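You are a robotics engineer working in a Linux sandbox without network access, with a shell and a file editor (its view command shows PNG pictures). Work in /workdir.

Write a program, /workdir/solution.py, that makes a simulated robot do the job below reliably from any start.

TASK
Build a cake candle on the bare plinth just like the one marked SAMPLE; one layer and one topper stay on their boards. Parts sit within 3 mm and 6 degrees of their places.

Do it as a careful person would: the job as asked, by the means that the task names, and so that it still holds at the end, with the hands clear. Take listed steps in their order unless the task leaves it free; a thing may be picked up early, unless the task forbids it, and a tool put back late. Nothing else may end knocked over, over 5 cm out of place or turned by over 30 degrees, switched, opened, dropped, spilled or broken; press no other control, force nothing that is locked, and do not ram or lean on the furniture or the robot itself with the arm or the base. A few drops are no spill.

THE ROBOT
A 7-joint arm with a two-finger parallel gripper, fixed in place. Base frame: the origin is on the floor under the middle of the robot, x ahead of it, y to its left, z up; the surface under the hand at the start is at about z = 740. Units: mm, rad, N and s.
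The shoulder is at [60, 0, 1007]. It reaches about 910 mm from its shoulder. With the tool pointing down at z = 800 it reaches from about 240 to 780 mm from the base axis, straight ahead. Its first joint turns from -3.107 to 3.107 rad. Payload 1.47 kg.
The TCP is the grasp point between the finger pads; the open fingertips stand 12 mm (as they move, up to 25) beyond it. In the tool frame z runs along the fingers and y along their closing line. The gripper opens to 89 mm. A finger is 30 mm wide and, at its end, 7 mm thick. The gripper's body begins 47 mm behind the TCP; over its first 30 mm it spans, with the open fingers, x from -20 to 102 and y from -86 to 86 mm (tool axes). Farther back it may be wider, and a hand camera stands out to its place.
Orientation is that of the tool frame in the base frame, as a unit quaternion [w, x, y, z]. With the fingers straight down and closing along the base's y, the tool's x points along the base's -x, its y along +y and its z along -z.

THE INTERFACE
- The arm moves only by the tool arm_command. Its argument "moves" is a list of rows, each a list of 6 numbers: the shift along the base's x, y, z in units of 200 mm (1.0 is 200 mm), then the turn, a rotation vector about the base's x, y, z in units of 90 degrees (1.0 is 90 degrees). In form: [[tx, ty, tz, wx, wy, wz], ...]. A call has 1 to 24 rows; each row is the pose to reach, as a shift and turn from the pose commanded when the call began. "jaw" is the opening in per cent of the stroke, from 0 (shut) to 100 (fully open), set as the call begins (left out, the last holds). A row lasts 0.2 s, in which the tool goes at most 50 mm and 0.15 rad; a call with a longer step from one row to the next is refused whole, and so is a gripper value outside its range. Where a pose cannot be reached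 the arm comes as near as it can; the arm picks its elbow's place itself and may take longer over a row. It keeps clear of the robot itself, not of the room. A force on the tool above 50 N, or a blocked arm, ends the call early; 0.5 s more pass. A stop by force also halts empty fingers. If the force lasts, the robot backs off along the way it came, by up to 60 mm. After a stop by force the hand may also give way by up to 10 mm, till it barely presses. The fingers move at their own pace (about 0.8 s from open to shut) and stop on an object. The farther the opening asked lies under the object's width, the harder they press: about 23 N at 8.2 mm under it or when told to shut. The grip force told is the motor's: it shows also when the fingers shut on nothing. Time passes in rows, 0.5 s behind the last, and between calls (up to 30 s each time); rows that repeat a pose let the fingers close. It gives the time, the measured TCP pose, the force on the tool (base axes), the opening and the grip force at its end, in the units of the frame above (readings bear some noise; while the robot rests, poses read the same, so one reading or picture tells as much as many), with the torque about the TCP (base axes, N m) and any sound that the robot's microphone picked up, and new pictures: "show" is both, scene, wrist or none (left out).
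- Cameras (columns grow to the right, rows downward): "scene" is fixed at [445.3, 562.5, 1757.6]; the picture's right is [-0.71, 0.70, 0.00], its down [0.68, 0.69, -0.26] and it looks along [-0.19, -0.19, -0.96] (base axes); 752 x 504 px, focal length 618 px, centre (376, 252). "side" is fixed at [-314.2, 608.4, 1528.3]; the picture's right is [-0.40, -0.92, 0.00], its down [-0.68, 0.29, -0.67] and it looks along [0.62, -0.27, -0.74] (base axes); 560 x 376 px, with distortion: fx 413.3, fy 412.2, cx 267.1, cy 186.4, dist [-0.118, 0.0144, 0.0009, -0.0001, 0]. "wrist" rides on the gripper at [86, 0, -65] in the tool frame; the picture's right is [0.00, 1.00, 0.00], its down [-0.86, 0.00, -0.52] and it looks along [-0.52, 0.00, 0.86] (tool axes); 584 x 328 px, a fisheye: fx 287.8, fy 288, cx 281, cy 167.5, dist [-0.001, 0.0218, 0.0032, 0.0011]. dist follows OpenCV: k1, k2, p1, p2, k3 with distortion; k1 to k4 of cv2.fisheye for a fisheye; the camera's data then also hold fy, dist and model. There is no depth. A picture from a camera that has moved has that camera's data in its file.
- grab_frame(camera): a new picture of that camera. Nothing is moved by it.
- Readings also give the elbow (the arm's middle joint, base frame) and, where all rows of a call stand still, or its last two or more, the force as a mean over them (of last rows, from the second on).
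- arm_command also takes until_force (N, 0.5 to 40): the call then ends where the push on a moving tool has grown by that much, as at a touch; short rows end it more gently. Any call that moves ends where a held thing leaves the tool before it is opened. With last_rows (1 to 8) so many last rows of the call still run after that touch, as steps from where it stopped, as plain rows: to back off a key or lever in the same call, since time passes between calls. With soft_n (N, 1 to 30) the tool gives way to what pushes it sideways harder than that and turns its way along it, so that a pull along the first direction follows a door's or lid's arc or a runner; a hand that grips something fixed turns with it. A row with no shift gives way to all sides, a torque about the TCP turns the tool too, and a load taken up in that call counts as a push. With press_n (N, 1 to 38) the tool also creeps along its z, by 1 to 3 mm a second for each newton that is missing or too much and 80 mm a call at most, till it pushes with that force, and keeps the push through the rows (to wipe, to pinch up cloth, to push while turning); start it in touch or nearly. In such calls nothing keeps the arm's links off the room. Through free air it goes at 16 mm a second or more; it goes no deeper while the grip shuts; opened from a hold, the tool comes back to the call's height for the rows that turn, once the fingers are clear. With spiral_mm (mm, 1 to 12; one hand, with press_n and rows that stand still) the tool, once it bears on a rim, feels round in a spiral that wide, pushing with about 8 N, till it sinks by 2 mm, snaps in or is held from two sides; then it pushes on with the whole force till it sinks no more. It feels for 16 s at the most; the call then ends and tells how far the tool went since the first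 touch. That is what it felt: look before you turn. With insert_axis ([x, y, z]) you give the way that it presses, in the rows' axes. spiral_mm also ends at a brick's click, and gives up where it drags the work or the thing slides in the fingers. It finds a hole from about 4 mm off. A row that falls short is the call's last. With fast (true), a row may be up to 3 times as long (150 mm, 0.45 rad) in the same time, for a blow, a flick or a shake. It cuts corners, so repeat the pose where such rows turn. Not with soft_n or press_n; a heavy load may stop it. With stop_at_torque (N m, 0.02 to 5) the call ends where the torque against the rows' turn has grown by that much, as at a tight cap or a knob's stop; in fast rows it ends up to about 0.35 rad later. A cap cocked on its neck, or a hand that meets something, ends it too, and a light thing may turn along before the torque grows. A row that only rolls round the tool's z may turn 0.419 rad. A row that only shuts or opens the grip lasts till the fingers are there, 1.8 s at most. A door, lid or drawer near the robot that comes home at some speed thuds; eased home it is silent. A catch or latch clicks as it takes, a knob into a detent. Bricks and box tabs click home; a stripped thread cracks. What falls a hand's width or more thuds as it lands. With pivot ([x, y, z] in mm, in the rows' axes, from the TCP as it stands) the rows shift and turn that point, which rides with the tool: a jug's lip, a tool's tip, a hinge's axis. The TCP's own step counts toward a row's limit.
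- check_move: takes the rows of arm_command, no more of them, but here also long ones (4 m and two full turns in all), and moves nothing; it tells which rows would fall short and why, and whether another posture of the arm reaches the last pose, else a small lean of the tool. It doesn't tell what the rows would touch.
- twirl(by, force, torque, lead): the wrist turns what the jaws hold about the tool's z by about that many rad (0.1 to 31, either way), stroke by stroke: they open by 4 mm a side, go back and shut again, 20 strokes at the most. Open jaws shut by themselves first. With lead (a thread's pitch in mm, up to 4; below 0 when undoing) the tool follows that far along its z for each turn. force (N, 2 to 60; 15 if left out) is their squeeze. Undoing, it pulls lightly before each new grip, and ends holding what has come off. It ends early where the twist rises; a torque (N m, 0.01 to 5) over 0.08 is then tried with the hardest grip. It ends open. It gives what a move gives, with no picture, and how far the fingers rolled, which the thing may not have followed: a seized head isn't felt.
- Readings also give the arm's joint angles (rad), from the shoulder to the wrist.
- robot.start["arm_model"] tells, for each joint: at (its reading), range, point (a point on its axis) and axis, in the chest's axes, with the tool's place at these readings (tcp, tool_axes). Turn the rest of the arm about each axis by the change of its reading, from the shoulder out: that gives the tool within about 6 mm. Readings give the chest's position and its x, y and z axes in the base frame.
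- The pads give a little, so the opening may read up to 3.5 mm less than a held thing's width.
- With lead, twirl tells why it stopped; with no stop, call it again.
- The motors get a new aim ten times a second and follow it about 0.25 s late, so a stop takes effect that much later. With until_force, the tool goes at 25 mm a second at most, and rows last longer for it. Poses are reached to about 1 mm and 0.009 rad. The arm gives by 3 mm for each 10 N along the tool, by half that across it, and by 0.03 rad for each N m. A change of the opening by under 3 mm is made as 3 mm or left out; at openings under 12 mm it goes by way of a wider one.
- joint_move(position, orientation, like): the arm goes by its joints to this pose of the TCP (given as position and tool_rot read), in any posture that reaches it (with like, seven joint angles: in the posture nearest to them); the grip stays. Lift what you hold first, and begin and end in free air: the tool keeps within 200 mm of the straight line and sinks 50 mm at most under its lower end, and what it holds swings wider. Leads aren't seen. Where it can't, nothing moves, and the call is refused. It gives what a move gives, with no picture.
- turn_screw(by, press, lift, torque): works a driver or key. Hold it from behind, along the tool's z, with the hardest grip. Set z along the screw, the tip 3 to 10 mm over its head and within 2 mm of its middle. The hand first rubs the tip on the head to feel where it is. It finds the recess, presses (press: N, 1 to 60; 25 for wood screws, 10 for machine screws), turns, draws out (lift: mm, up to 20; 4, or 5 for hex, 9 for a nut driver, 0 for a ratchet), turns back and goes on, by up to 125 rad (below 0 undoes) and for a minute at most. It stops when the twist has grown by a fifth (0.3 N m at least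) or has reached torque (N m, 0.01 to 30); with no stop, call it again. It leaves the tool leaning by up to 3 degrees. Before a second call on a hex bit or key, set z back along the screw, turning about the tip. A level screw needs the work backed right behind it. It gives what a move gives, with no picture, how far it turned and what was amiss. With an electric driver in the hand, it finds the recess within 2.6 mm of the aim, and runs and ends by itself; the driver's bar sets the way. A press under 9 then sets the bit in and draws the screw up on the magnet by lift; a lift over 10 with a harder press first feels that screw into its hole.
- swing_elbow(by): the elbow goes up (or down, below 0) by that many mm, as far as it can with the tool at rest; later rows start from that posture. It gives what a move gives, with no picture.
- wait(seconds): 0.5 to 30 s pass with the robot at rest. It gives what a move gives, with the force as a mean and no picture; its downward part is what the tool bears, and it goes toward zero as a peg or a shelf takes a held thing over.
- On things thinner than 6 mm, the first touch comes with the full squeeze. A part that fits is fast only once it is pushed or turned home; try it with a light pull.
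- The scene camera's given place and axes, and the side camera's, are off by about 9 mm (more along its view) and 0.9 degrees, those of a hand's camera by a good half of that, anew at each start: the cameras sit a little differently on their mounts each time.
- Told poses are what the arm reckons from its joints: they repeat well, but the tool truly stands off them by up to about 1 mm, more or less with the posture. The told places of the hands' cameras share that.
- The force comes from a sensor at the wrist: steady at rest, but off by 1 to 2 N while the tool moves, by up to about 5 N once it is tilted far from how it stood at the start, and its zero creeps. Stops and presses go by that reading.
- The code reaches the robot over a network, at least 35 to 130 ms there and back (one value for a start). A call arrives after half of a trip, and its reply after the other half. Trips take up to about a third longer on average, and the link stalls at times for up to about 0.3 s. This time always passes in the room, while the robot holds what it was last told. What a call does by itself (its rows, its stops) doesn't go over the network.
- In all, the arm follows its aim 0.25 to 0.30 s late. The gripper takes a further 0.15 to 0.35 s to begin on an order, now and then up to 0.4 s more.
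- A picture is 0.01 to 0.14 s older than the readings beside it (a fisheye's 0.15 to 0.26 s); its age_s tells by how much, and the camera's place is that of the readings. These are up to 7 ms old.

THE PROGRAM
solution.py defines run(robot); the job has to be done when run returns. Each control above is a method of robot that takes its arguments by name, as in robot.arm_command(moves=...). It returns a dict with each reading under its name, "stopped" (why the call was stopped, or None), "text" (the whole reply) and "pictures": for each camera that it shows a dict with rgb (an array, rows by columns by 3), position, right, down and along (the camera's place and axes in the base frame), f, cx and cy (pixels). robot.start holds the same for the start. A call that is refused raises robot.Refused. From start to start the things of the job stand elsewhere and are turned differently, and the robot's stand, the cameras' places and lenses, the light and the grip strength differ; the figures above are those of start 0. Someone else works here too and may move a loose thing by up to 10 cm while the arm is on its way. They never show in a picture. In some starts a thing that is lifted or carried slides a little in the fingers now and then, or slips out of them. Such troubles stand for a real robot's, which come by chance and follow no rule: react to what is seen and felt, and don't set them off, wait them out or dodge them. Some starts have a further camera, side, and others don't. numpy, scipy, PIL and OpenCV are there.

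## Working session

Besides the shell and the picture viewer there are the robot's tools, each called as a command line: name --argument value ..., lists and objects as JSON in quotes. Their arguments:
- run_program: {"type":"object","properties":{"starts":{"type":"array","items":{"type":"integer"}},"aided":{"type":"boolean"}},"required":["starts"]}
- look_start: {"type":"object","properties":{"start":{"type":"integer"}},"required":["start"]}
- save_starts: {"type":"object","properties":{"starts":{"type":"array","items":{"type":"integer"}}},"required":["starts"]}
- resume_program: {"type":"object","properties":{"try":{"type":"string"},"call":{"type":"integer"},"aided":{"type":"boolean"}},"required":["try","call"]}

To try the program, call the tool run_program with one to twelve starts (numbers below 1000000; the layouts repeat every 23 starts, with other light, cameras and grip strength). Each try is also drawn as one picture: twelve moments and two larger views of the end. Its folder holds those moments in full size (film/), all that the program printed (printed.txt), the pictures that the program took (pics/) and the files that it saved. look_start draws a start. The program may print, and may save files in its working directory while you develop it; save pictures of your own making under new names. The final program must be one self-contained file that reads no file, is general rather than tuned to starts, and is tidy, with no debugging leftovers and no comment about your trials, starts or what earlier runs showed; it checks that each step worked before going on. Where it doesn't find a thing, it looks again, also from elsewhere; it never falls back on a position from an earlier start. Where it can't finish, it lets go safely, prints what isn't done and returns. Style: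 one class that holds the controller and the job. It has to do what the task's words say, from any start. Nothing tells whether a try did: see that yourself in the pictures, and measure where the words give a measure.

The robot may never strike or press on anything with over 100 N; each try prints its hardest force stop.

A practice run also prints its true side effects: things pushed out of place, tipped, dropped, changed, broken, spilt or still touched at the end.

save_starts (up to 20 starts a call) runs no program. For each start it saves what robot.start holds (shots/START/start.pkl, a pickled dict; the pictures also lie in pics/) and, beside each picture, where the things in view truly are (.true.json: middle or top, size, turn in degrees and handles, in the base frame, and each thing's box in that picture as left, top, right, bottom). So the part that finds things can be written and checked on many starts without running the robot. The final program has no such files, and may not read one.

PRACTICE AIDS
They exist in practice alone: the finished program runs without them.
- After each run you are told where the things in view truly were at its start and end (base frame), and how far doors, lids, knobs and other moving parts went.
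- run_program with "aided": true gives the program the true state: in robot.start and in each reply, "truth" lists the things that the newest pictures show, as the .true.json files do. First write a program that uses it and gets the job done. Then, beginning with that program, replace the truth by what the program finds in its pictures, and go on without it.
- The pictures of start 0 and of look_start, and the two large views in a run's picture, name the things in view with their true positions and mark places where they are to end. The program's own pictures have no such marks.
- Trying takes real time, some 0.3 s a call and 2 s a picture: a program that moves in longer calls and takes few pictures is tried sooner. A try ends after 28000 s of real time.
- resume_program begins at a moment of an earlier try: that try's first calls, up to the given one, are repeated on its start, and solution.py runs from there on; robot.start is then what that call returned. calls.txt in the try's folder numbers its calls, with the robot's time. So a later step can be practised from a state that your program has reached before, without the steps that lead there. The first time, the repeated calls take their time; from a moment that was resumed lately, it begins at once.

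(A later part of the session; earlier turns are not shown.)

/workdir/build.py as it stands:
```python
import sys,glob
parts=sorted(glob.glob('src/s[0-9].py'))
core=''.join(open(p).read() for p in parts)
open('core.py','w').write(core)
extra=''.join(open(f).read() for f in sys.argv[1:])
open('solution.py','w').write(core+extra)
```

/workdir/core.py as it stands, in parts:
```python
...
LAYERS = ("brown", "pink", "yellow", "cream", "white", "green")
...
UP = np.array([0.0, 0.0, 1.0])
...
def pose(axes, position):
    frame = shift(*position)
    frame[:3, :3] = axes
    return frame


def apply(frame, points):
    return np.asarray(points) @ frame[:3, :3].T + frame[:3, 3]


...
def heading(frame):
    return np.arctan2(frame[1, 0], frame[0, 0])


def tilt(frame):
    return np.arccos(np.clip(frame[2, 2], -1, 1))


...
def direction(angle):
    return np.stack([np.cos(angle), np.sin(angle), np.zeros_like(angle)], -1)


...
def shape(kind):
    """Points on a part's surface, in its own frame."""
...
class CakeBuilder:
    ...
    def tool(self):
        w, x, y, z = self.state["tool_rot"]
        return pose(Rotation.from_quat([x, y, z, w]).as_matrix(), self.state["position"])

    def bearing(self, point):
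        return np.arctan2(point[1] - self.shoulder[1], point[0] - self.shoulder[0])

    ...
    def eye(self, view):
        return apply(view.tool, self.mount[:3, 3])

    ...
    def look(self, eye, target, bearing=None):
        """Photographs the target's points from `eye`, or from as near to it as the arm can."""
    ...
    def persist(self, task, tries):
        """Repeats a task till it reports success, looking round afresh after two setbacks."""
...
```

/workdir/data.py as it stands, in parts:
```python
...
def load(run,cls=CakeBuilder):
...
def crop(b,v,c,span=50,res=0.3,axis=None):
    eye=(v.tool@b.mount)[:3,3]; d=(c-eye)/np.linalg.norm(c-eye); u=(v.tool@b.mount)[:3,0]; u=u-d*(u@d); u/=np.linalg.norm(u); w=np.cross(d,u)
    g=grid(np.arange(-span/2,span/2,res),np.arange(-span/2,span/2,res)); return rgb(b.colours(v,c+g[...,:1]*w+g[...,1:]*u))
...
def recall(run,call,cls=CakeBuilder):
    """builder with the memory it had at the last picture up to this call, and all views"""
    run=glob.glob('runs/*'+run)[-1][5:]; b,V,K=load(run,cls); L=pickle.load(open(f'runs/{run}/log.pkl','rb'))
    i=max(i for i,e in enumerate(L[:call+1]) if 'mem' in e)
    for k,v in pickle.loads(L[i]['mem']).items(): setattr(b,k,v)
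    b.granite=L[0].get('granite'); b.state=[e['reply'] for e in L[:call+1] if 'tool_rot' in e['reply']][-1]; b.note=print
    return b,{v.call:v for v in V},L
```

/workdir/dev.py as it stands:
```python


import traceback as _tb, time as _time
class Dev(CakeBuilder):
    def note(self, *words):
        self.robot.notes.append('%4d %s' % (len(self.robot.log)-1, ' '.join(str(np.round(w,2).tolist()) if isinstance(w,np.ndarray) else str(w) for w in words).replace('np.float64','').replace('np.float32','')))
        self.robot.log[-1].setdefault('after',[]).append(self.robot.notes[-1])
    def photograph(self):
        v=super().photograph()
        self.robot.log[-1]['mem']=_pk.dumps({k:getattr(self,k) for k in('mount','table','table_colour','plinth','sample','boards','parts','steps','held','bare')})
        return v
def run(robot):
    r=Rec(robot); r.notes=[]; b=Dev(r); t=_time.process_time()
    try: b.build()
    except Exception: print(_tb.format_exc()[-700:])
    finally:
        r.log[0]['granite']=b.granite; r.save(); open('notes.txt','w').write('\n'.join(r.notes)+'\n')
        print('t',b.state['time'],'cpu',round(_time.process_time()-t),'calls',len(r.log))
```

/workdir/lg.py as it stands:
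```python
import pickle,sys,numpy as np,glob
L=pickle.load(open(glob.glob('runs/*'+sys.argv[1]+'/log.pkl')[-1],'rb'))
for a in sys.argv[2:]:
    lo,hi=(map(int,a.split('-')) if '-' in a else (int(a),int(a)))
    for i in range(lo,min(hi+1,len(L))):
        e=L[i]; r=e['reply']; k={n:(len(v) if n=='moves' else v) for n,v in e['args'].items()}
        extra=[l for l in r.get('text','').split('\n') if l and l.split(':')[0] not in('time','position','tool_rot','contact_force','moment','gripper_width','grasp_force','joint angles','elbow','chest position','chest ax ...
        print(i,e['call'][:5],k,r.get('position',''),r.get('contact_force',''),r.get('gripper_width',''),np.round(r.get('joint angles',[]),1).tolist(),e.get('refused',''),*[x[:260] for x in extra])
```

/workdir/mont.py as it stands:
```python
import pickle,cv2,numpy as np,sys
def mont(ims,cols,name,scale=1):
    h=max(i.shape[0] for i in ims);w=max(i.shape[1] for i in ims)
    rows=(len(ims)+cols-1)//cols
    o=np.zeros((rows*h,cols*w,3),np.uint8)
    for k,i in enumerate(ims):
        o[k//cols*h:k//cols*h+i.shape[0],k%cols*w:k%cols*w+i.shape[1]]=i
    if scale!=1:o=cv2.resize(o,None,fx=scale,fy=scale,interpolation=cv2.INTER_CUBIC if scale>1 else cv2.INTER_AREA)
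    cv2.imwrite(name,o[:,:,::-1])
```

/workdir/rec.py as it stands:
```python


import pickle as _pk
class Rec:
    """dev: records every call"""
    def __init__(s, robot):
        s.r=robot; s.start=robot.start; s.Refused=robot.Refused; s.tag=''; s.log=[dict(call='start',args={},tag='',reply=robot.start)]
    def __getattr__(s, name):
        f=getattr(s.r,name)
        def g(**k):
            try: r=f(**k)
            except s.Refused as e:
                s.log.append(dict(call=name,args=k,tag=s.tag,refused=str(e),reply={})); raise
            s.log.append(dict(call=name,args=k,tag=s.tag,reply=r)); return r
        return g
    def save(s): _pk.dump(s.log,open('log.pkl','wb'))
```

View /workdir/runs/013_start170/film.png

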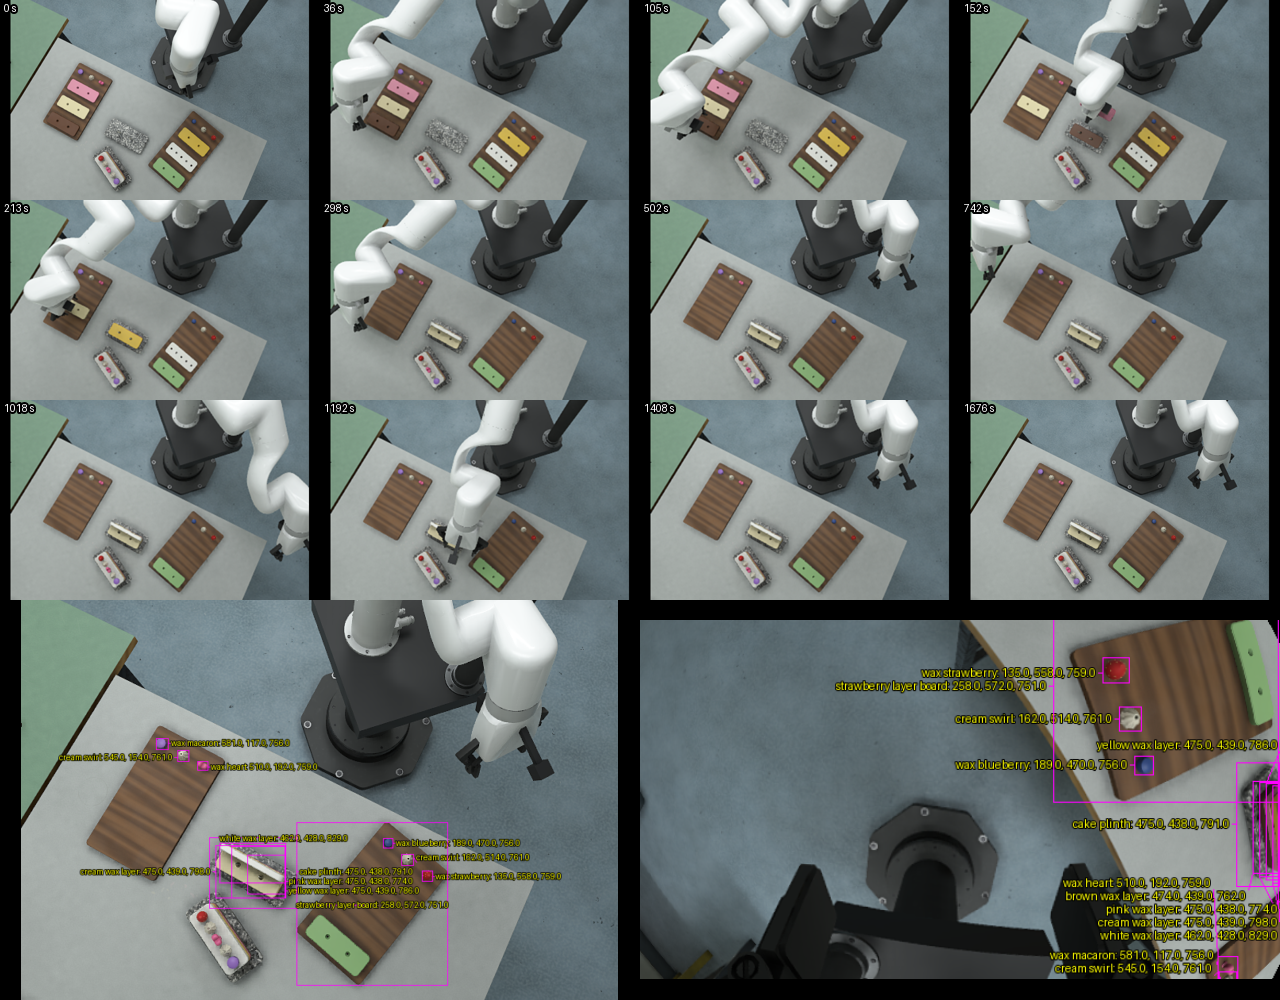

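```bash
cd /workdir && python3 lg.py start170 134-146; grep -h "Setback" runs/01[123]*/printed.txt | sort | uniq -c; cat > t20.py <<'E'
from data import *
b,V,L=recall('start170',146)
ims=[V[c].rgb for c in sorted(V) if 140<=c<=160][:6]
mont(ims,2,'v/a.png')
E
python3 t20.py
```

```text
134 grab_ {'camera': 'wrist'}    []  taken
135 arm_c {'moves': 7, 'until_force': 7.0} [288.7, 588.6, 776.9] [0.3, 0.2, 0.3] 63.9 [1.1, 0.8, 0.2, 1.5, -0.1, 0.9, -0.8] 
136 arm_c {'moves': 3, 'jaw': 0.0} [288.7, 588.6, 777.4] [0.2, 0.3, 0.0] 49.9 [1.1, 0.8, 0.2, 1.5, -0.1, 0.9, -0.8]  mean force: [0.23, 0.28, 0.12]
137 arm_c {'moves': 3} [287.8, 589.6, 822.9] [0.0, 0.2, -0.6] 49.9 [1.1, 0.7, 0.2, 1.5, -0.1, 1.0, -0.8] 
138 arm_c {'moves': 2} [288.7, 588.9, 878.7] [-0.1, 0.2, -0.5] 49.9 [1.1, 0.6, 0.2, 1.4, -0.1, 1.1, -0.8] 
139 arm_c {'moves': 10} [392.1, 358.8, 879.4] [0.2, 0.2, -0.7] 49.9 [0.7, 0.2, 0.2, 2.1, -0.0, 0.9, -1.5]  mean force: [0.04, -0.16, -0.7]
140 grab_ {'camera': 'wrist'}    []  taken
141 arm_c {'moves': 6} [475.9, 437.9, 878.8] [0.1, 0.0, 0.3] 0.0 [0.7, 0.5, 0.1, 1.6, -0.1, 1.0, -1.5]  mean force: [0.06, 0.44, -0.19] stopped in row 6: the held thing left the tool; the commanded pose is now the measured one
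142 arm_c {'moves': 17, 'jaw': 100.0} [476.6, 350.7, 882.7] [-0.2, -0.4, 0.0] 88.8 [0.8, 0.2, -0.1, 2.2, 0.0, 0.5, -0.0]  mean force: [-0.08, -0.41, -0.05]
143 grab_ {'camera': 'wrist'}    []  taken
144 arm_c {'moves': 6, 'jaw': 100.0} [384.6, 436.5, 882.5] [-0.1, -0.3, 0.2] 88.8 [0.9, 0.2, -0.0, 2.2, 0.0, 0.5, -0.0]  mean force: [-0.29, -0.05, 0.13]
145 grab_ {'camera': 'wrist'}    []  taken
146 arm_c {'moves': 11, 'jaw': 100.0} [391.9, 140.1, 945.9] [0.0, -0.5, -0.4] 88.8 [0.5, -0.7, -0.2, 2.9, -0.3, 0.4, 0.2]  mean force: [-0.29, -1.0, -0.39]
      1 Setback: the brown part slipped out of the fingers.
      1 Setback: the white part slipped out of the fingers.
     11 Setback: the white part was not found.
      1 Setback: the yellow part slipped out of the fingers.
```

View /workdir/v/a.png

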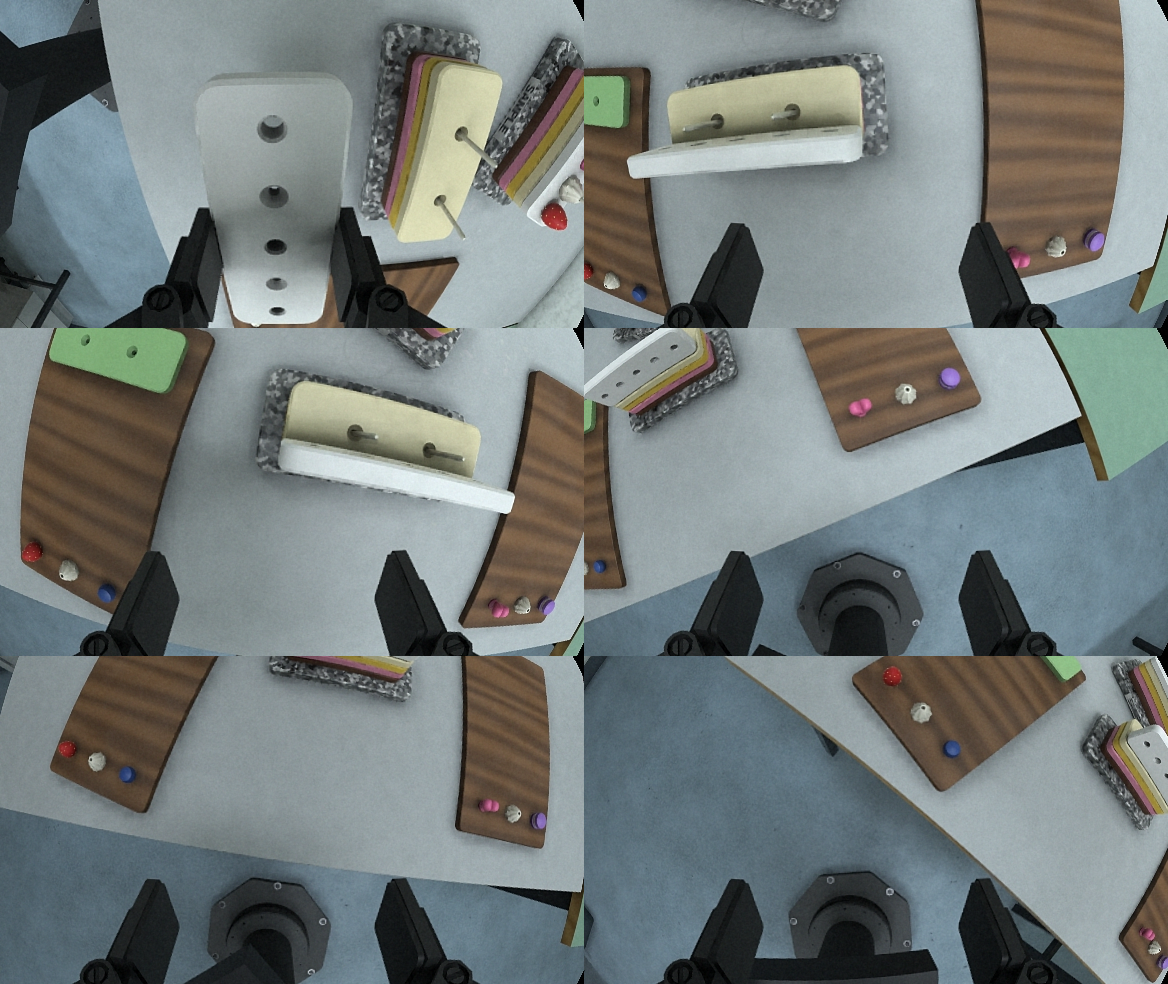

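```bash
cd /workdir && cat > drops.py <<'E'
import pickle,glob,sys,numpy as np
for p in sorted(glob.glob('runs/*/log.pkl')):
    if len(sys.argv)>1 and p[5:8]<sys.argv[1]: continue
    L=pickle.load(open(p,'rb')); 
    for i,e in enumerate(L):
        r=e['reply']
        if 'left the tool' in str(r.get('stopped')):
            j=max(k for k in range(i) if L[k]['args'].get('jaw')==0)
            P=[L[k]['reply']['position'] for k in range(j,i+1) if 'position' in L[k]['reply']]
            print(p[5:-8],i,'t',r['time'],'since grip',round(r['time']-L[j]['reply']['time'],1),'path',round(np.linalg.norm(np.diff(P,axis=0),axis=1).sum()),'w',L[j]['reply']['gripper_width'],r['position'],r['stopped'][:30])
E
python3 drops.py
```

```text
Traceback (most recent call last):
  File "/workdir/drops.py", line 6, in <module>
    r=e['reply']
      ~^^^^^^^^^
KeyError: 'reply'
```

```bash
cd /workdir && sed -i "s/r=e\['reply'\]/r=e.get('reply',{})/; s/L\[k\]\['reply'\]\['position'\] for k in range(j,i+1) if 'position' in L\[k\]\['reply'\]/L[k]['reply']['position'] for k in range(j,i+1) if 'position' in L[k].get('reply',{})/" drops.py && python3 drops.py 005; ls runs | wc -l; ls runs | tr '\n' ' '
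```

```text
011_start117 79 t 135.8 since grip 3.1 path 109 w 50.1 [495.7, 208.7, 876.9] stopped in row 1: the held thi
011_start117 188 t 302.6 since grip 4.4 path 350 w 12.0 [314.3, 415.9, 889.3] stopped in row 8: the held thi
012_start142 78 t 151.3 since grip 3.8 path 263 w 49.9 [481.4, 361.6, 879.5] stopped in row 5: the held thi
012_start142 100 t 186.4 since grip 1.8 path 44 w 49.9 [668.9, 357.3, 818.9] stopped in row 3: the held thi
013_start170 141 t 259.0 since grip 7.6 path 469 w 49.9 [475.9, 437.9, 878.8] stopped in row 6: the held thi
013_start178 86 t 170.3 since grip 2.5 path 101 w 50.0 [661.0, 367.2, 877.3] stopped in row 2: the held thi
013_start178 167 t 314.1 since grip 1.3 path 43 w 50.0 [256.6, 660.3, 820.0] stopped in row 3: the held thi
43
003_start21 004_start0 005_start3 006_start3 007_start0 007_start1 007_start10 007_start17 007_start2 007_start21 007_start4 007_start5 007_start6 007_start7 007_start8 007_start9 009_start100 009_start101 009_start102 009_start103 009_start104 009_start105 009_start106 009_start107 009_start108 009_start109 009_start110 009_start113 010_start111 010_start114 010_start115 011_start117 011_start121 012_start142 012_start149 012_start155 012_start158 013_start162 013_start165 013_start169 013_start170 013_start178 013_start181 
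```

```bash
cd /workdir && cat > res.py <<'E'


def recall_into(b, run, call):
    L=_pk.load(open(f'/workdir/runs/{run}/log.pkl','rb'))
    i=max(i for i,e in enumerate(L[:call+1]) if 'mem' in e)
    for k,v in _pk.loads(L[i]['mem']).items(): setattr(b,k,v)
    b.granite=L[0].get('granite')
    return L
E
cat > e1.py <<'E'

def run(robot):
    L=_pk.load(open('/workdir/runs/013_start170/log.pkl','rb'))
    now=robot.start; r=Rec(robot); r.start=L[0]['reply']; r.log[0]['reply']=r.start; r.notes=[]; b=Dev(r); b.state=now
    recall_into(b,'013_start170',141); b.held=None
    c=np.array([462,428,829.])
    try:
        for a in np.arange(8)*np.pi/4:
            b.look(c+150*direction(np.radians(43)+a)+120*UP,[c])
        print([t for t in r.log[-1]['reply'].get('truth',[]) if 'white' in t['name']])
    except Exception: print(_tb.format_exc()[-700:])
    r.log[0]['granite']=b.granite; r.save()
E
python3 build.py rec.py dev.py res.py e1.py; sed -n 138,146p runs/013_start170/calls.txt | cut -c1-150
```

```text
138 253.7 s arm_command
139 256.4 s arm_command
140 256.5 s grab_frame
141 259.0 s arm_command
142 263.0 s arm_command
143 263.1 s grab_frame
144 265.0 s arm_command
145 265.2 s grab_frame
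146 268.4 s arm_command
```

resume_program --try "013_start170" --call 141 --aided true

```text
start 170: the program ran to its end; ended at 284 s after 16 calls; force stops 0; side effects: none; picture: runs/014_start170/film.png
truly, at the start (base frame, mm): cake plinth middle [475.0, 438.0, 791.0], turned -46.0 degrees; brown wax layer middle [709.0, 310.0, 758.0], turned -46.0 degrees; pink wax layer middle [593.0, 200.0, 758.0], turned -46.0 degrees; yellow wax layer middle [218.0, 548.0, 758.0], turned -58.0 degrees; cream wax layer middle [651.0, 255.0, 758.0], turned -46.0 degrees; white wax layer middle [287.0, 590.0, 758.0], turned -58.0 degrees; cream swirl middle [162.0, 514.0, 761.0], turned -58.0 degrees; cream swirl middle [545.0, 154.0, 761.0], turned -46.0 degrees; wax macaron middle [581.0, 117.0, 756.0], turned -46.0 degrees; wax heart middle [510.0, 192.0, 759.0], turned -46.0 degrees; wax strawberry middle [135.0, 558.0, 759.0], turned -58.0 degrees; wax blueberry middle [189.0, 470.0, 756.0], turned -58.0 degrees; strawberry layer board middle [258.0, 572.0, 751.0], turned -58.0 degrees; green wax layer middle [355.0, 632.0, 758.0], turned -58.0 degrees
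truly, at the end (base frame, mm): cake plinth middle [475.0, 438.0, 791.0], turned -46.0 degrees; brown wax layer middle [474.0, 439.0, 762.0], turned -47.0 degrees; pink wax layer middle [475.0, 438.0, 774.0], turned -46.0 degrees; yellow wax layer middle [475.0, 439.0, 786.0], turned -47.0 degrees; cream wax layer middle [475.0, 439.0, 798.0], turned -47.0 degrees; white wax layer middle [462.0, 428.0, 829.0], turned -47.0 degrees; cream swirl middle [162.0, 514.0, 761.0], turned -58.0 degrees; cream swirl middle [545.0, 154.0, 761.0], turned -46.0 degrees; wax macaron middle [581.0, 117.0, 756.0], turned -46.0 degrees; wax heart middle [510.0, 192.0, 759.0], turned -46.0 degrees; wax strawberry middle [135.0, 558.0, 759.0], turned -58.0 degrees; sample cake candle middle [568.0, 544.0, 791.0], turned -72.0 degrees; macaron layer board middle [627.0, 231.0, 751.0], turned -46.0 degrees; green wax layer middle [355.0, 632.0, 758.0], turned -58.0 degrees; strawberry layer board middle [258.0, 572.0, 751.0], turned -58.0 degrees; wax blueberry middle [189.0, 470.0, 756.0], turned -58.0 degrees
[{'name': 'white wax layer', 'centre': [462.0, 428.0, 829.0], 'size': [136.0, 50.0, 12.0], 'yaw': -47.0, 'tilt': 90, 'foot_top_z': [804.0, 854.0]}]
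```

```bash
cd /workdir && cat > t20.py <<'E'
from data import *
b,V,L=recall('014_start170',16)
c=np.array([462,428,829.])
mont([crop(b,v,c,170,0.45) for v in V.values()],4,'v/a.png')
print([b.eye(v)-c for v in V.values()])
E
python3 t20.py
```

```text
[array([110.09, 102.84, 121.1 ]), array([  4.52, 149.35, 119.93]), array([-102.32,  109.49,  136.6 ]), array([-149.31,    5.87,  159.47]), array([-109.86, -102.11,  161.26]), array([  -4.58, -150.16,  162.14]), array([ 101.29, -109.99,  147.28]), array([150.1 ,  -5.63, 120.22])]
```

View /workdir/v/a.png

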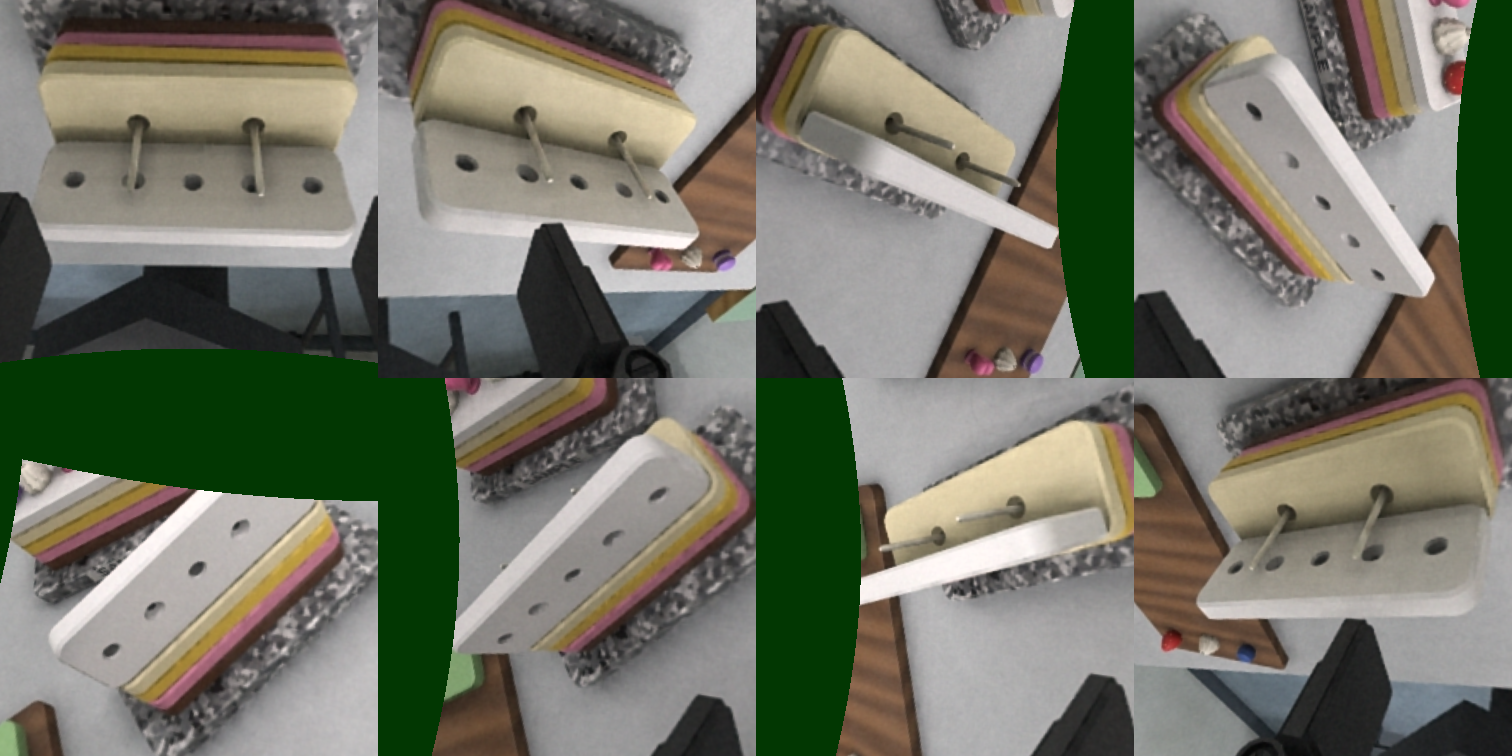

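```bash
cd /workdir && cat > stress.py <<'E'


class Stress(Dev):
    """dev: drops parts on purpose"""
    KINDS=STRESS_KINDS
    def __init__(s,r):
        super().__init__(r); s.rng=np.random.default_rng(int(r.start['pictures']['wrist']['rgb'].sum())); s.done=[]; s.cur=None; s.left=None
    def command(s,poses,**o):
        h=s.held
        if h is not None and h is not s.cur:
            s.cur=h; s.left=None; n=sum(st.done for st in s.steps)
            if h.part.kind in s.KINDS and n not in s.done:
                s.done.append(n); s.left=STRESS_WHEN(s,h)
        if h is not None and s.left is not None and 'until_force' not in o:
            for i,p in enumerate(poses):
                if s.left(p):
                    s.left=None
                    if i>1: super().command(poses[:i-1],**o)
                    s.held=None
                    super().command((poses[max(i-1,0):]+[poses[-1]]*3)[:3],jaw=min(100.,100*(h.width+14)/89))
                    s.note('FORCED DROP',h.part.kind,s.tool[:3,3].round())
                    s.held=h
                    super().command([s.tool]*3,jaw=0.)
                    return
        super().command(poses,**o)
    def inspect(s,part):
        ok=super().inspect(part)
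        name={'swirl':'cream swirl'}.get(part.kind,part.kind)
        T=[t for t in s.robot.log[-1]['reply'].get('truth',[]) if (t['name']==name or t['name'] in(f'wax {name}',f'{name} wax layer'))]
        if T:
            t=min(T,key=lambda t:np.linalg.norm(t['centre']-part.pose[:3,3]))
            P=apply(part.pose,shape(part.kind)); z=shape(part.kind)[:,2]; c=apply(part.pose,[0,0,(z.min()+z.max())/2])
            s.note('   truth',part.kind,t['centre'],'tilt',t.get('tilt',0),'yaw',t['yaw'],'| found' if ok else '| LOST',(c-t['centre']).round(1),'tilt',round(np.degrees(tilt(part.pose))))
        return ok
    def build(s):
        if s.persist(s.prepare,3):
            for step in s.steps:
                n=len(s.robot.log)
                if not s.persist(functools.partial(s.work_on,step),7):
                    print('FAILED',step.kind,n)
                    if step.kind in LAYERS: break
        s.persist(lambda:True,3)
def run(robot):
    r=Rec(robot); r.notes=[]; b=Stress(r); t=_time.process_time()
    import builtins
    def pr(*a):
        b.note('##',*a)
        if not str(a[0]).startswith(('Setback','The sample')): builtins.print(*a)
    globals()['print']=pr
    try: b.build()
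    except Exception: print(_tb.format_exc()[-700:])
    finally:
        r.log[0]['granite']=b.granite; r.save(); open('notes.txt','w').write('\n'.join(r.notes)+'\n')
        print('t',b.state['time'],'cpu',round(_time.process_time()-t),'calls',len(r.log))
E
cat > cfg_top.py <<'E'

STRESS_KINDS=('heart','strawberry','macaron','swirl')
def STRESS_WHEN(s,h):
    d0=np.linalg.norm((h.taken-s.plinth)[:2,3]); u=s.rng.random(); 
    if u<0.2: return lambda p: p[2,3]>h.taken[2,3]+40
    d=s.rng.random()*d0
    return lambda p: np.linalg.norm((p-s.plinth)[:2,3])<max(d,60)
E
python3 build.py rec.py dev.py cfg_top.py stress.py
```

```text
(no output)
```

run_program --starts '[184,186,187,189]' --aided true

```text
start 184: the program ran to its end; ended at 737 s after 433 calls; force stops 0; side effects: none; picture: runs/015_start184/film.png
truly, at the start (base frame, mm): cake plinth middle [406.0, 480.0, 791.0], turned -131.0 degrees; brown wax layer middle [548.0, 394.0, 758.0], turned -36.0 degrees; pink wax layer middle [455.0, 264.0, 758.0], turned -36.0 degrees; yellow wax layer middle [150.0, 637.0, 758.0], turned -57.0 degrees; cream wax layer middle [502.0, 329.0, 758.0], turned -36.0 degrees; white wax layer middle [217.0, 681.0, 758.0], turned -57.0 degrees; cream swirl middle [95.0, 600.0, 761.0], turned -57.0 degrees; cream swirl middle [417.0, 210.0, 761.0], turned -36.0 degrees; wax macaron middle [459.0, 180.0, 756.0], turned -36.0 degrees; wax heart middle [374.0, 240.0, 759.0], turned -36.0 degrees; wax strawberry middle [66.0, 644.0, 759.0], turned -57.0 degrees; macaron layer board middle [482.0, 301.0, 751.0], turned -36.0 degrees
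truly, at the end (base frame, mm): cake plinth middle [406.0, 480.0, 791.0], turned -131.0 degrees; brown wax layer middle [406.0, 480.0, 762.0], turned 49.0 degrees; pink wax layer middle [405.0, 480.0, 774.0], turned 49.0 degrees; yellow wax layer middle [406.0, 480.0, 786.0], turned -131.0 degrees; cream wax layer middle [406.0, 480.0, 798.0], turned 49.0 degrees; white wax layer middle [406.0, 480.0, 810.0], turned -132.0 degrees; cream swirl middle [389.0, 461.0, 825.0], turned -109.0 degrees; cream swirl middle [465.0, 467.0, 749.0], turned -27.0 degrees; wax macaron middle [441.0, 519.0, 820.0], turned -22.0 degrees; wax heart middle [407.0, 480.0, 823.0], turned 49.0 degrees; wax strawberry middle [372.0, 441.0, 823.0], turned 105.0 degrees; sample cake candle middle [500.0, 621.0, 791.0], turned -53.0 degrees; macaron layer board middle [482.0, 301.0, 751.0], turned -36.0 degrees; wax blueberry middle [123.0, 557.0, 756.0], turned -57.0 degrees; strawberry layer board middle [188.0, 662.0, 751.0], turned -57.0 degrees; green wax layer middle [284.0, 725.0, 758.0], turned -57.0 degrees
FAILED swirl 293
t 736.6 cpu 111 calls 434

start 186: the program ran to its end; ended at 786 s after 443 calls; force stops 0; side effects: none; picture: runs/015_start186/film.png
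truly, at the start (base frame, mm): cake plinth middle [390.0, 507.0, 791.0], turned -55.0 degrees; brown wax layer middle [616.0, 313.0, 758.0], turned -47.0 degrees; pink wax layer middle [498.0, 204.0, 758.0], turned -47.0 degrees; yellow wax layer middle [149.0, 616.0, 758.0], turned -23.0 degrees; cream wax layer middle [557.0, 258.0, 758.0], turned -47.0 degrees; white wax layer middle [181.0, 690.0, 758.0], turned -23.0 degrees; cream swirl middle [123.0, 556.0, 761.0], turned -23.0 degrees; cream swirl middle [450.0, 160.0, 761.0], turned -47.0 degrees; wax macaron middle [485.0, 121.0, 756.0], turned -47.0 degrees; wax heart middle [414.0, 198.0, 759.0], turned -47.0 degrees; wax strawberry middle [75.0, 576.0, 759.0], turned -23.0 degrees; wax blueberry middle [171.0, 535.0, 756.0], turned -23.0 degrees; strawberry layer board middle [167.0, 659.0, 751.0], turned -23.0 degrees
truly, at the end (base frame, mm): cake plinth middle [390.0, 507.0, 791.0], turned -55.0 degrees; brown wax layer middle [390.0, 507.0, 762.0], turned -55.0 degrees; pink wax layer middle [390.0, 507.0, 774.0], turned -55.0 degrees; yellow wax layer middle [390.0, 507.0, 786.0], turned -55.0 degrees; cream wax layer middle [390.0, 508.0, 798.0], turned -55.0 degrees; white wax layer middle [390.0, 507.0, 810.0], turned -55.0 degrees; cream swirl middle [405.0, 486.0, 825.0], turned 31.0 degrees; cream swirl middle [374.0, 529.0, 825.0], turned 11.0 degrees; wax macaron middle [360.0, 549.0, 820.0], turned -84.0 degrees; wax heart middle [390.0, 507.0, 823.0], turned -55.0 degrees; wax strawberry middle [322.0, 433.0, 751.0], turned -137.0 degrees; wax blueberry middle [171.0, 535.0, 756.0], turned -23.0 degrees; strawberry layer board middle [167.0, 659.0, 751.0], turned -23.0 degrees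; sample cake candle middle [540.0, 564.0, 791.0], turned -20.0 degrees; green wax layer middle [212.0, 763.0, 758.0], turned -23.0 degrees; macaron layer board middle [532.0, 235.0, 751.0], turned -47.0 degrees
FAILED strawberry 185
t 785.7 cpu 113 calls 444

start 187: the program ran to its end; ended at 532 s after 348 calls; force stops 0; side effects: none; picture: runs/015_start187/film.png
truly, at the start (base frame, mm): cake plinth middle [477.0, 354.0, 791.0], turned -13.0 degrees; brown wax layer middle [657.0, 234.0, 758.0], turned -44.0 degrees; pink wax layer middle [545.0, 119.0, 758.0], turned -44.0 degrees; yellow wax layer middle [275.0, 501.0, 758.0], turned -45.0 degrees; cream wax layer middle [601.0, 176.0, 758.0], turned -44.0 degrees; white wax layer middle [332.0, 558.0, 758.0], turned -45.0 degrees; cream swirl middle [229.0, 455.0, 761.0], turned -45.0 degrees; cream swirl middle [500.0, 71.0, 761.0], turned -44.0 degrees; wax macaron middle [537.0, 35.0, 756.0], turned -44.0 degrees; wax heart middle [462.0, 107.0, 759.0], turned -44.0 degrees; wax strawberry middle [192.0, 491.0, 759.0], turned -45.0 degrees; macaron layer board middle [577.0, 152.0, 751.0], turned -44.0 degrees
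truly, at the end (base frame, mm): cake plinth middle [477.0, 354.0, 791.0], turned -13.0 degrees; brown wax layer middle [477.0, 354.0, 762.0], turned -12.0 degrees; pink wax layer middle [478.0, 353.0, 774.0], turned -13.0 degrees; yellow wax layer middle [477.0, 354.0, 786.0], turned -12.0 degrees; cream wax layer middle [477.0, 353.0, 798.0], turned -13.0 degrees; white wax layer middle [478.0, 354.0, 810.0], turned -12.0 degrees; cream swirl middle [502.0, 349.0, 825.0], turned -125.0 degrees; cream swirl middle [451.0, 359.0, 825.0], turned -56.0 degrees; wax macaron middle [427.0, 365.0, 820.0], turned -41.0 degrees; wax heart middle [477.0, 354.0, 823.0], turned -12.0 degrees; wax strawberry middle [528.0, 343.0, 823.0], turned -99.0 degrees; wax blueberry middle [265.0, 418.0, 756.0], turned -45.0 degrees; strawberry layer board middle [308.0, 534.0, 751.0], turned -45.0 degrees; green wax layer middle [389.0, 614.0, 758.0], turned -45.0 degrees; sample cake candle middle [606.0, 502.0, 791.0], turned -81.0 degrees; macaron layer board middle [577.0, 152.0, 751.0], turned -44.0 degrees
t 531.6 cpu 38 calls 349

start 189: the program ran to its end; ended at 670 s after 416 calls; force stops 0; side effects: none; picture: runs/015_start189/film.png
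truly, at the start (base frame, mm): cake plinth middle [394.0, 354.0, 791.0], turned 32.0 degrees; brown wax layer middle [692.0, 198.0, 758.0], turned -66.0 degrees; pink wax layer middle [546.0, 134.0, 758.0], turned -66.0 degrees; yellow wax layer middle [233.0, 480.0, 758.0], turned -47.0 degrees; cream wax layer middle [619.0, 166.0, 758.0], turned -66.0 degrees; white wax layer middle [292.0, 534.0, 758.0], turned -47.0 degrees; cream swirl middle [184.0, 435.0, 761.0], turned -47.0 degrees; cream swirl middle [485.0, 108.0, 761.0], turned -66.0 degrees; wax macaron middle [506.0, 60.0, 756.0], turned -66.0 degrees; wax heart middle [464.0, 156.0, 759.0], turned -66.0 degrees; wax strawberry middle [149.0, 473.0, 759.0], turned -47.0 degrees; wax blueberry middle [220.0, 397.0, 756.0], turned -47.0 degrees; strawberry layer board middle [267.0, 511.0, 751.0], turned -47.0 degrees
truly, at the end (base frame, mm): cake plinth middle [394.0, 354.0, 791.0], turned 32.0 degrees; brown wax layer middle [394.0, 354.0, 762.0], turned 32.0 degrees; pink wax layer middle [394.0, 354.0, 774.0], turned 32.0 degrees; yellow wax layer middle [394.0, 354.0, 786.0], turned -148.0 degrees; cream wax layer middle [394.0, 354.0, 798.0], turned 32.0 degrees; white wax layer middle [393.0, 354.0, 810.0], turned -148.0 degrees; cream swirl middle [372.0, 340.0, 825.0], turned -72.0 degrees; cream swirl middle [415.0, 367.0, 825.0], turned 36.0 degrees; wax macaron middle [444.0, 296.0, 751.0], turned 109.0 degrees; wax heart middle [393.0, 354.0, 823.0], turned 33.0 degrees; wax strawberry middle [349.0, 326.0, 823.0], turned -57.0 degrees; wax blueberry middle [220.0, 397.0, 756.0], turned -47.0 degrees; strawberry layer board middle [267.0, 511.0, 751.0], turned -47.0 degrees; green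 wax layer middle [350.0, 588.0, 758.0], turned -47.0 degrees; sample cake candle middle [555.0, 488.0, 791.0], turned -70.0 degrees; macaron layer board middle [588.0, 152.0, 751.0], turned -66.0 degrees
truly, parts that move: room door lever turns from 0 (shut) to 40 (open) degrees: -0 at the start, -0 to -0 on the way, -0 at the end
FAILED macaron 222
t 669.5 cpu 99 calls 417
```

```bash
cd /workdir; cat > nt.sh <<'E'
#!/bin/bash
# short notes after forced drops
for r in "$@"; do f=$(ls -d runs/*$r | tail -1); echo "== $f"; awk '/FORCED|slipped/{on=1} on&&!/ plinth \(|close |measured|slipped/{print} /seat/{split($0,a,"[][,]"); if (a[2]*a[2]+a[3]*a[3]<9 && a[4]*a[4]<9) on=0}' $f/notes.txt | cut -c1-150 | awk '!(/ seat / && !/\[-?[0-2]\.[0-9], -?[0-2]\.[0-9],/)'; done
E
chmod +x nt.sh; ./nt.sh 015_start184 015_start186 015_start187 015_start189
```

```text
== runs/015_start184
 159 FORCED DROP heart [374.0, 240.0, 825.0]
 165    truth heart [374.0, 240.0, 759.0] tilt 0 yaw -37.0 | found [-0.4, -0.0, 0.4] tilt 0
 165 pick heart [0.0, 0.0, 27.9] 0.0
 176 lowered heart 6.6 0.0
 177 pushed 0.2
 183    truth heart [407.0, 480.0, 823.0] tilt 0 yaw 49.0 | found [-0.4, -0.5, 0.4] tilt 0
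 183 seat heart [0.8, -0.5, 0.0, 0.8]
 198 FORCED DROP strawberry [180.0, 569.0, 896.0]
 203    truth strawberry [169.0, 587.0, 763.0] tilt 101 yaw -127.0 | found [-0.0, -0.3, 0.0] tilt 101
 203 pick strawberry [-20.7, 0.0, 16.4] 1.6
 215 lowered strawberry 6.0 0.1
 216 pushed -0.3
 222    truth strawberry [372.0, 441.0, 823.0] tilt 0 yaw 105.0 | found [-0.5, -0.0, 0.9] tilt 0
 222 seat strawberry [0.2, -0.1, 0.0, 4.1]
 238    truth macaron [488.0, 262.0, 765.0] tilt 0 yaw -26.0 | found [-0.4, -0.5, 0.9] tilt 0
 238 pick macaron [0.0, 0.0, 29.4] 0.0
 249 lowered macaron 6.5 0.0
 250 pushed -0.1
 256    truth macaron [441.0, 519.0, 820.0] tilt 0 yaw -22.0 | found [0.2, -0.2, 0.9] tilt 0
 256 seat macaron [0.6, -1.8, 0.0, 4.1]
 270 FORCED DROP swirl [197.0, 568.0, 880.0]
 275    truth swirl [154.0, 581.0, 761.0] tilt 0 yaw -81.0 | found [0.0, -0.7, 0.4] tilt 0
 275 pick swirl [0.0, 0.0, 26.4] 0.0
 286 lowered swirl -0.1 0.0
 292    truth swirl [389.0, 461.0, 825.0] tilt 0 yaw -109.0 | found [-0.3, -0.5, 0.4] tilt 0
 292 seat swirl [0.0, -0.2, 0.0, 4.1]
 306 FORCED DROP swirl [424.0, 499.0, 880.0]
 311    truth swirl [465.0, 467.0, 749.0] tilt 0 yaw -27.0 | LOST [-40.6, 32.0, 6.4] tilt 0
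 341    truth swirl [465.0, 467.0, 749.0] tilt 0 yaw -27.0 | found [0.1, -0.2, 0.4] tilt 0
 341 ## Setback: the swirl part cannot be gripped.
 369    truth swirl [465.0, 467.0, 749.0] tilt 0 yaw -27.0 | found [0.1, -0.2, 0.4] tilt 0
 369 ## Setback: the swirl part cannot be gripped.
 373    truth swirl [465.0, 467.0, 749.0] tilt 0 yaw -27.0 | found [0.1, -0.5, 0.4] tilt 0
 373 ## Setback: the swirl part cannot be gripped.
 401    truth swirl [465.0, 467.0, 749.0] tilt 0 yaw -27.0 | found [0.3, -0.3, 0.4] tilt 0
 401 ## Setback: the swirl part cannot be gripped.
 405    truth swirl [465.0, 467.0, 749.0] tilt 0 yaw -27.0 | found [-0.1, 0.2, 0.4] tilt 0
 405 ## Setback: the swirl part cannot be gripped.
 433    truth swirl [465.0, 467.0, 749.0] tilt 0 yaw -27.0 | found [-0.2, -0.4, 0.4] tilt 0
 433 ## Setback: the swirl part cannot be gripped.
 433 ## FAILED swirl 293
== runs/015_start186
 162 FORCED DROP heart [295.0, 442.0, 890.0]
 167    truth heart [302.0, 426.0, 756.0] tilt 0 yaw -55.0 | found [-0.6, -0.2, 0.3] tilt 0
 167 pick heart [0.0, 0.0, 27.9] 0.0
 178 lowered heart 0.5 0.0
 184    truth heart [390.0, 508.0, 823.0] tilt 0 yaw -55.0 | found [-0.4, -0.3, 0.3] tilt 0
 184 seat heart [0.1, -0.3, 0.0, 0.5]
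 198 FORCED DROP strawberry [420.0, 465.0, 889.0]
 203    truth strawberry [322.0, 433.0, 751.0] tilt 101 yaw -137.0 | LOST [97.9, 31.8, 2.8] tilt 0
 231    truth strawberry [322.0, 433.0, 751.0] tilt 101 yaw -137.0 | found [-0.3, 0.3, -0.0] tilt 101
 231 ## Setback: the strawberry part cannot be gripped.
 259    truth strawberry [322.0, 433.0, 751.0] tilt 101 yaw -137.0 | found [-0.3, 0.4, -0.0] tilt 101
 259 ## Setback: the strawberry part cannot be gripped.
 263    truth strawberry [322.0, 433.0, 751.0] tilt 101 yaw -137.0 | found [-0.4, 0.5, -0.0] tilt 101
 263 ## Setback: the strawberry part cannot be gripped.
 291    truth strawberry [322.0, 433.0, 751.0] tilt 101 yaw -137.0 | found [-0.5, 0.5, -0.0] tilt 101
 291 ## Setback: the strawberry part cannot be gripped.
 295    truth strawberry [322.0, 433.0, 751.0] tilt 101 yaw -137.0 | found [-0.4, 0.6, -0.0] tilt 101
 295 ## Setback: the strawberry part cannot be gripped.
 323    truth strawberry [322.0, 433.0, 751.0] tilt 101 yaw -137.0 | found [-0.3, 0.5, -0.0] tilt 101
 323 ## Setback: the strawberry part cannot be gripped.
 323 ## FAILED strawberry 185
 327    truth macaron [485.0, 121.0, 756.0] tilt 0 yaw -47.0 | found [-0.6, 0.2, 0.8] tilt 0
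 327 pick macaron [0.0, 0.0, 29.4] 0.0
 338 lowered macaron -0.1 0.0
 344    truth macaron [360.0, 549.0, 820.0] tilt 0 yaw -84.0 | found [-0.5, 0.4, 0.8] tilt 0
 344 seat macaron [-0.7, -0.5, 0.0, 4.7]
 356 FORCED DROP swirl [225.0, 497.0, 880.0]
 361    truth swirl [232.0, 494.0, 749.0] tilt 0 yaw -4.0 | found [-0.5, -0.6, 0.3] tilt 0
 361 pick swirl [0.0, 0.0, 26.4] 0.0
 372 lowered swirl -0.5 0.0
 378    truth swirl [405.0, 486.0, 825.0] tilt 0 yaw 31.0 | found [-0.6, 0.2, 0.3] tilt 0
 378 seat swirl [0.6, -0.2, 0.0, 5.0]
 392 FORCED DROP swirl [374.0, 529.0, 879.0]
 397    truth swirl [298.0, 476.0, 749.0] tilt 0 yaw -139.0 | LOST [76.2, 52.5, 6.3] tilt 0
 425    truth swirl [298.0, 476.0, 749.0] tilt 0 yaw -139.0 | found [-0.1, 0.1, 0.3] tilt 0
 425 pick swirl [12.0, 0.0, 26.4] 0.0
 437 lowered swirl -0.1 0.0
 443    truth swirl [374.0, 529.0, 825.0] tilt 0 yaw 11.0 | found [0.7, -1.0, 0.3] tilt 0
 443 seat swirl [-0.7, -0.3, 0.0, 5.2]
== runs/015_start187
 181 FORCED DROP heart [462.0, 108.0, 824.0]
 187    truth heart [463.0, 107.0, 759.0] tilt 0 yaw -44.0 | found [-0.7, 0.4, -1.4] tilt 0
 187 pick heart [0.0, 0.0, 27.9] 0.0
 198 lowered heart -0.2 0.0
 204    truth heart [476.0, 353.0, 823.0] tilt 0 yaw -12.0 | found [-0.2, 1.5, -1.4] tilt 0
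 204 seat heart [1.2, 0.3, -0.0, 0.2]
 217 FORCED DROP strawberry [192.0, 492.0, 823.0]
 223    truth strawberry [192.0, 491.0, 759.0] tilt 0 yaw -41.0 | found [-0.6, 0.3, -0.9] tilt 0
 223 pick strawberry [0.0, 0.0, 26.9] 0.0
 234 lowered strawberry 8.0 0.0
 235 pushed 6.7
 242    truth strawberry [529.0, 343.0, 823.0] tilt 0 yaw -98.0 | found [-0.7, 1.3, -0.9] tilt 0
 242 seat strawberry [-0.4, -0.5, -0.0, 2.9]
 254 FORCED DROP macaron [507.0, 124.0, 890.0]
 259    truth macaron [527.0, 60.0, 765.0] tilt 0 yaw -44.0 | found [-0.1, 1.5, -0.9] tilt 0
 259 pick macaron [0.0, 0.0, 29.4] 0.0
 270 lowered macaron 0.9 0.0
 276    truth macaron [427.0, 365.0, 820.0] tilt 0 yaw -41.0 | found [-1.0, 0.8, -0.9] tilt 0
 276 seat macaron [-0.1, 0.2, -0.0, 2.9]
 289 FORCED DROP swirl [343.0, 485.0, 886.0]
 294    truth swirl [319.0, 480.0, 761.0] tilt 0 yaw -53.0 | found [-0.7, 0.1, -1.4] tilt 0
 294 pick swirl [0.0, 0.0, 26.4] 0.0
 305 lowered swirl 0.1 0.0
 311    truth swirl [502.0, 349.0, 825.0] tilt 0 yaw -125.0 | found [0.3, 0.7, -1.4] tilt 0
 311 seat swirl [0.1, -0.7, -0.0, 2.9]
 325 FORCED DROP swirl [428.0, 247.0, 878.0]
 330    truth swirl [426.0, 244.0, 749.0] tilt 0 yaw -89.0 | found [-0.4, 1.2, -1.4] tilt 0
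 330 pick swirl [0.0, 0.0, 26.4] 0.0
 341 lowered swirl -0.4 0.0
 348    truth swirl [451.0, 359.0, 825.0] tilt 0 yaw -56.0 | found [0.7, 1.4, -1.4] tilt 0
 348 seat swirl [-0.2, 0.4, -0.0, 2.7]
== runs/015_start189
 162 FORCED DROP heart [458.0, 244.0, 888.0]
 167    truth heart [460.0, 235.0, 756.0] tilt 0 yaw 14.0 | found [0.4, -0.6, -0.9] tilt 0
 167 pick heart [0.0, 0.0, 27.9] 0.0
 178 lowered heart 2.1 0.0
 179 pushed 2.0
 186    truth heart [394.0, 354.0, 823.0] tilt 0 yaw 33.0 | found [0.3, 0.1, -0.9] tilt 0
 186 seat heart [0.3, -0.4, -0.0, 1.1]
 197 FORCED DROP strawberry [150.0, 473.0, 823.0]
 203    truth strawberry [149.0, 473.0, 759.0] tilt 0 yaw -44.0 | found [0.1, -0.3, -0.4] tilt 0
 203 pick strawberry [0.0, 0.0, 26.9] 0.0
 214 lowered strawberry -0.5 0.0
 221    truth strawberry [349.0, 327.0, 823.0] tilt 0 yaw -57.0 | found [-0.0, -0.5, -0.4] tilt 0
 221 seat strawberry [-0.2, 1.3, -0.0, 2.5]
 235 FORCED DROP macaron [438.0, 381.0, 891.0]
 240    truth macaron [444.0, 296.0, 751.0] tilt 90 yaw 109.0 | LOST [-6.1, 85.3, -1.4] tilt 0
 268    truth macaron [444.0, 296.0, 751.0] tilt 90 yaw 109.0 | found [-0.2, -0.4, -1.1] tilt 90
 268 ## Setback: the macaron part cannot be gripped.
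 296    truth macaron [444.0, 296.0, 751.0] tilt 90 yaw 109.0 | found [-0.3, -0.1, -1.1] tilt 90
 296 ## Setback: the macaron part cannot be gripped.
 300    truth macaron [444.0, 296.0, 751.0] tilt 90 yaw 109.0 | found [-0.1, -0.2, -1.1] tilt 90
 300 ## Setback: the macaron part cannot be gripped.
 328    truth macaron [444.0, 296.0, 751.0] tilt 90 yaw 109.0 | found [-0.2, -0.2, -1.1] tilt 90
 328 ## Setback: the macaron part cannot be gripped.
 332    truth macaron [444.0, 296.0, 751.0] tilt 90 yaw 109.0 | found [-0.2, -0.1, -1.1] tilt 90
 332 ## Setback: the macaron part cannot be gripped.
 360    truth macaron [444.0, 296.0, 751.0] tilt 90 yaw 109.0 | found [-0.5, -0.0, -1.1] tilt 90
 360 ## Setback: the macaron part cannot be gripped.
 360 ## FAILED macaron 222
 364    truth swirl [185.0, 435.0, 761.0] tilt 0 yaw -47.0 | found [-0.4, -0.5, -0.9] tilt 0
 364 pick swirl [0.0, 0.0, 26.4] 0.0
 375 lowered swirl 0.1 0.0
 381    truth swirl [372.0, 340.0, 825.0] tilt 0 yaw -72.0 | found [-0.0, 0.1, -0.9] tilt 0
 381 seat swirl [-0.1, 0.4, -0.0, 2.2]
 394 FORCED DROP swirl [478.0, 269.0, 879.0]
 399    truth swirl [480.0, 230.0, 749.0] tilt 0 yaw -42.0 | found [0.5, -0.4, -0.9] tilt 0
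 399 pick swirl [0.0, 0.0, 26.4] 0.0
 410 lowered swirl -0.6 0.0
 416    truth swirl [415.0, 367.0, 825.0] tilt 0 yaw 36.0 | found [0.5, 0.5, -0.9] tilt 0
 416 seat swirl [-0.8, 0.2, -0.0, 2.2]
```

```bash
cd /workdir && cat > t21.py <<'E'
from data import *
ims=[]
for run,call,kind in (('015_start184',433,'swirl'),('015_start186',323,'strawberry'),('015_start189',360,'macaron')):
    b,V,L=recall(run,call); v=V[max(c for c in V if c<=call)]; ims.append(v.rgb)
    p=[p for p in b.parts if p.kind==kind][0]
    print(run,apply(np.linalg.inv(b.plinth),p.pose[:3,3]),np.degrees(tilt(p.pose)),b.bearing(p.pose[:3,3]),np.arctan2(p.pose[1,2],p.pose[0,2]),heading(b.plinth))
mont(ims,2,'v/a.png')
E
python3 t21.py
```

```text
015_start184 [ 21.79 -49.29  -4.  ] 0.0 0.8624375560489678 0.0 0.8521953771050197
015_start186 [-23.94  95.31  -4.  ] 0.0 1.0208805743313476 0.0 2.1851528934384867
015_start189 [ -0.35 -71.63  -4.  ] 0.0 0.6684162733013082 0.0 0.5624650086152796
```

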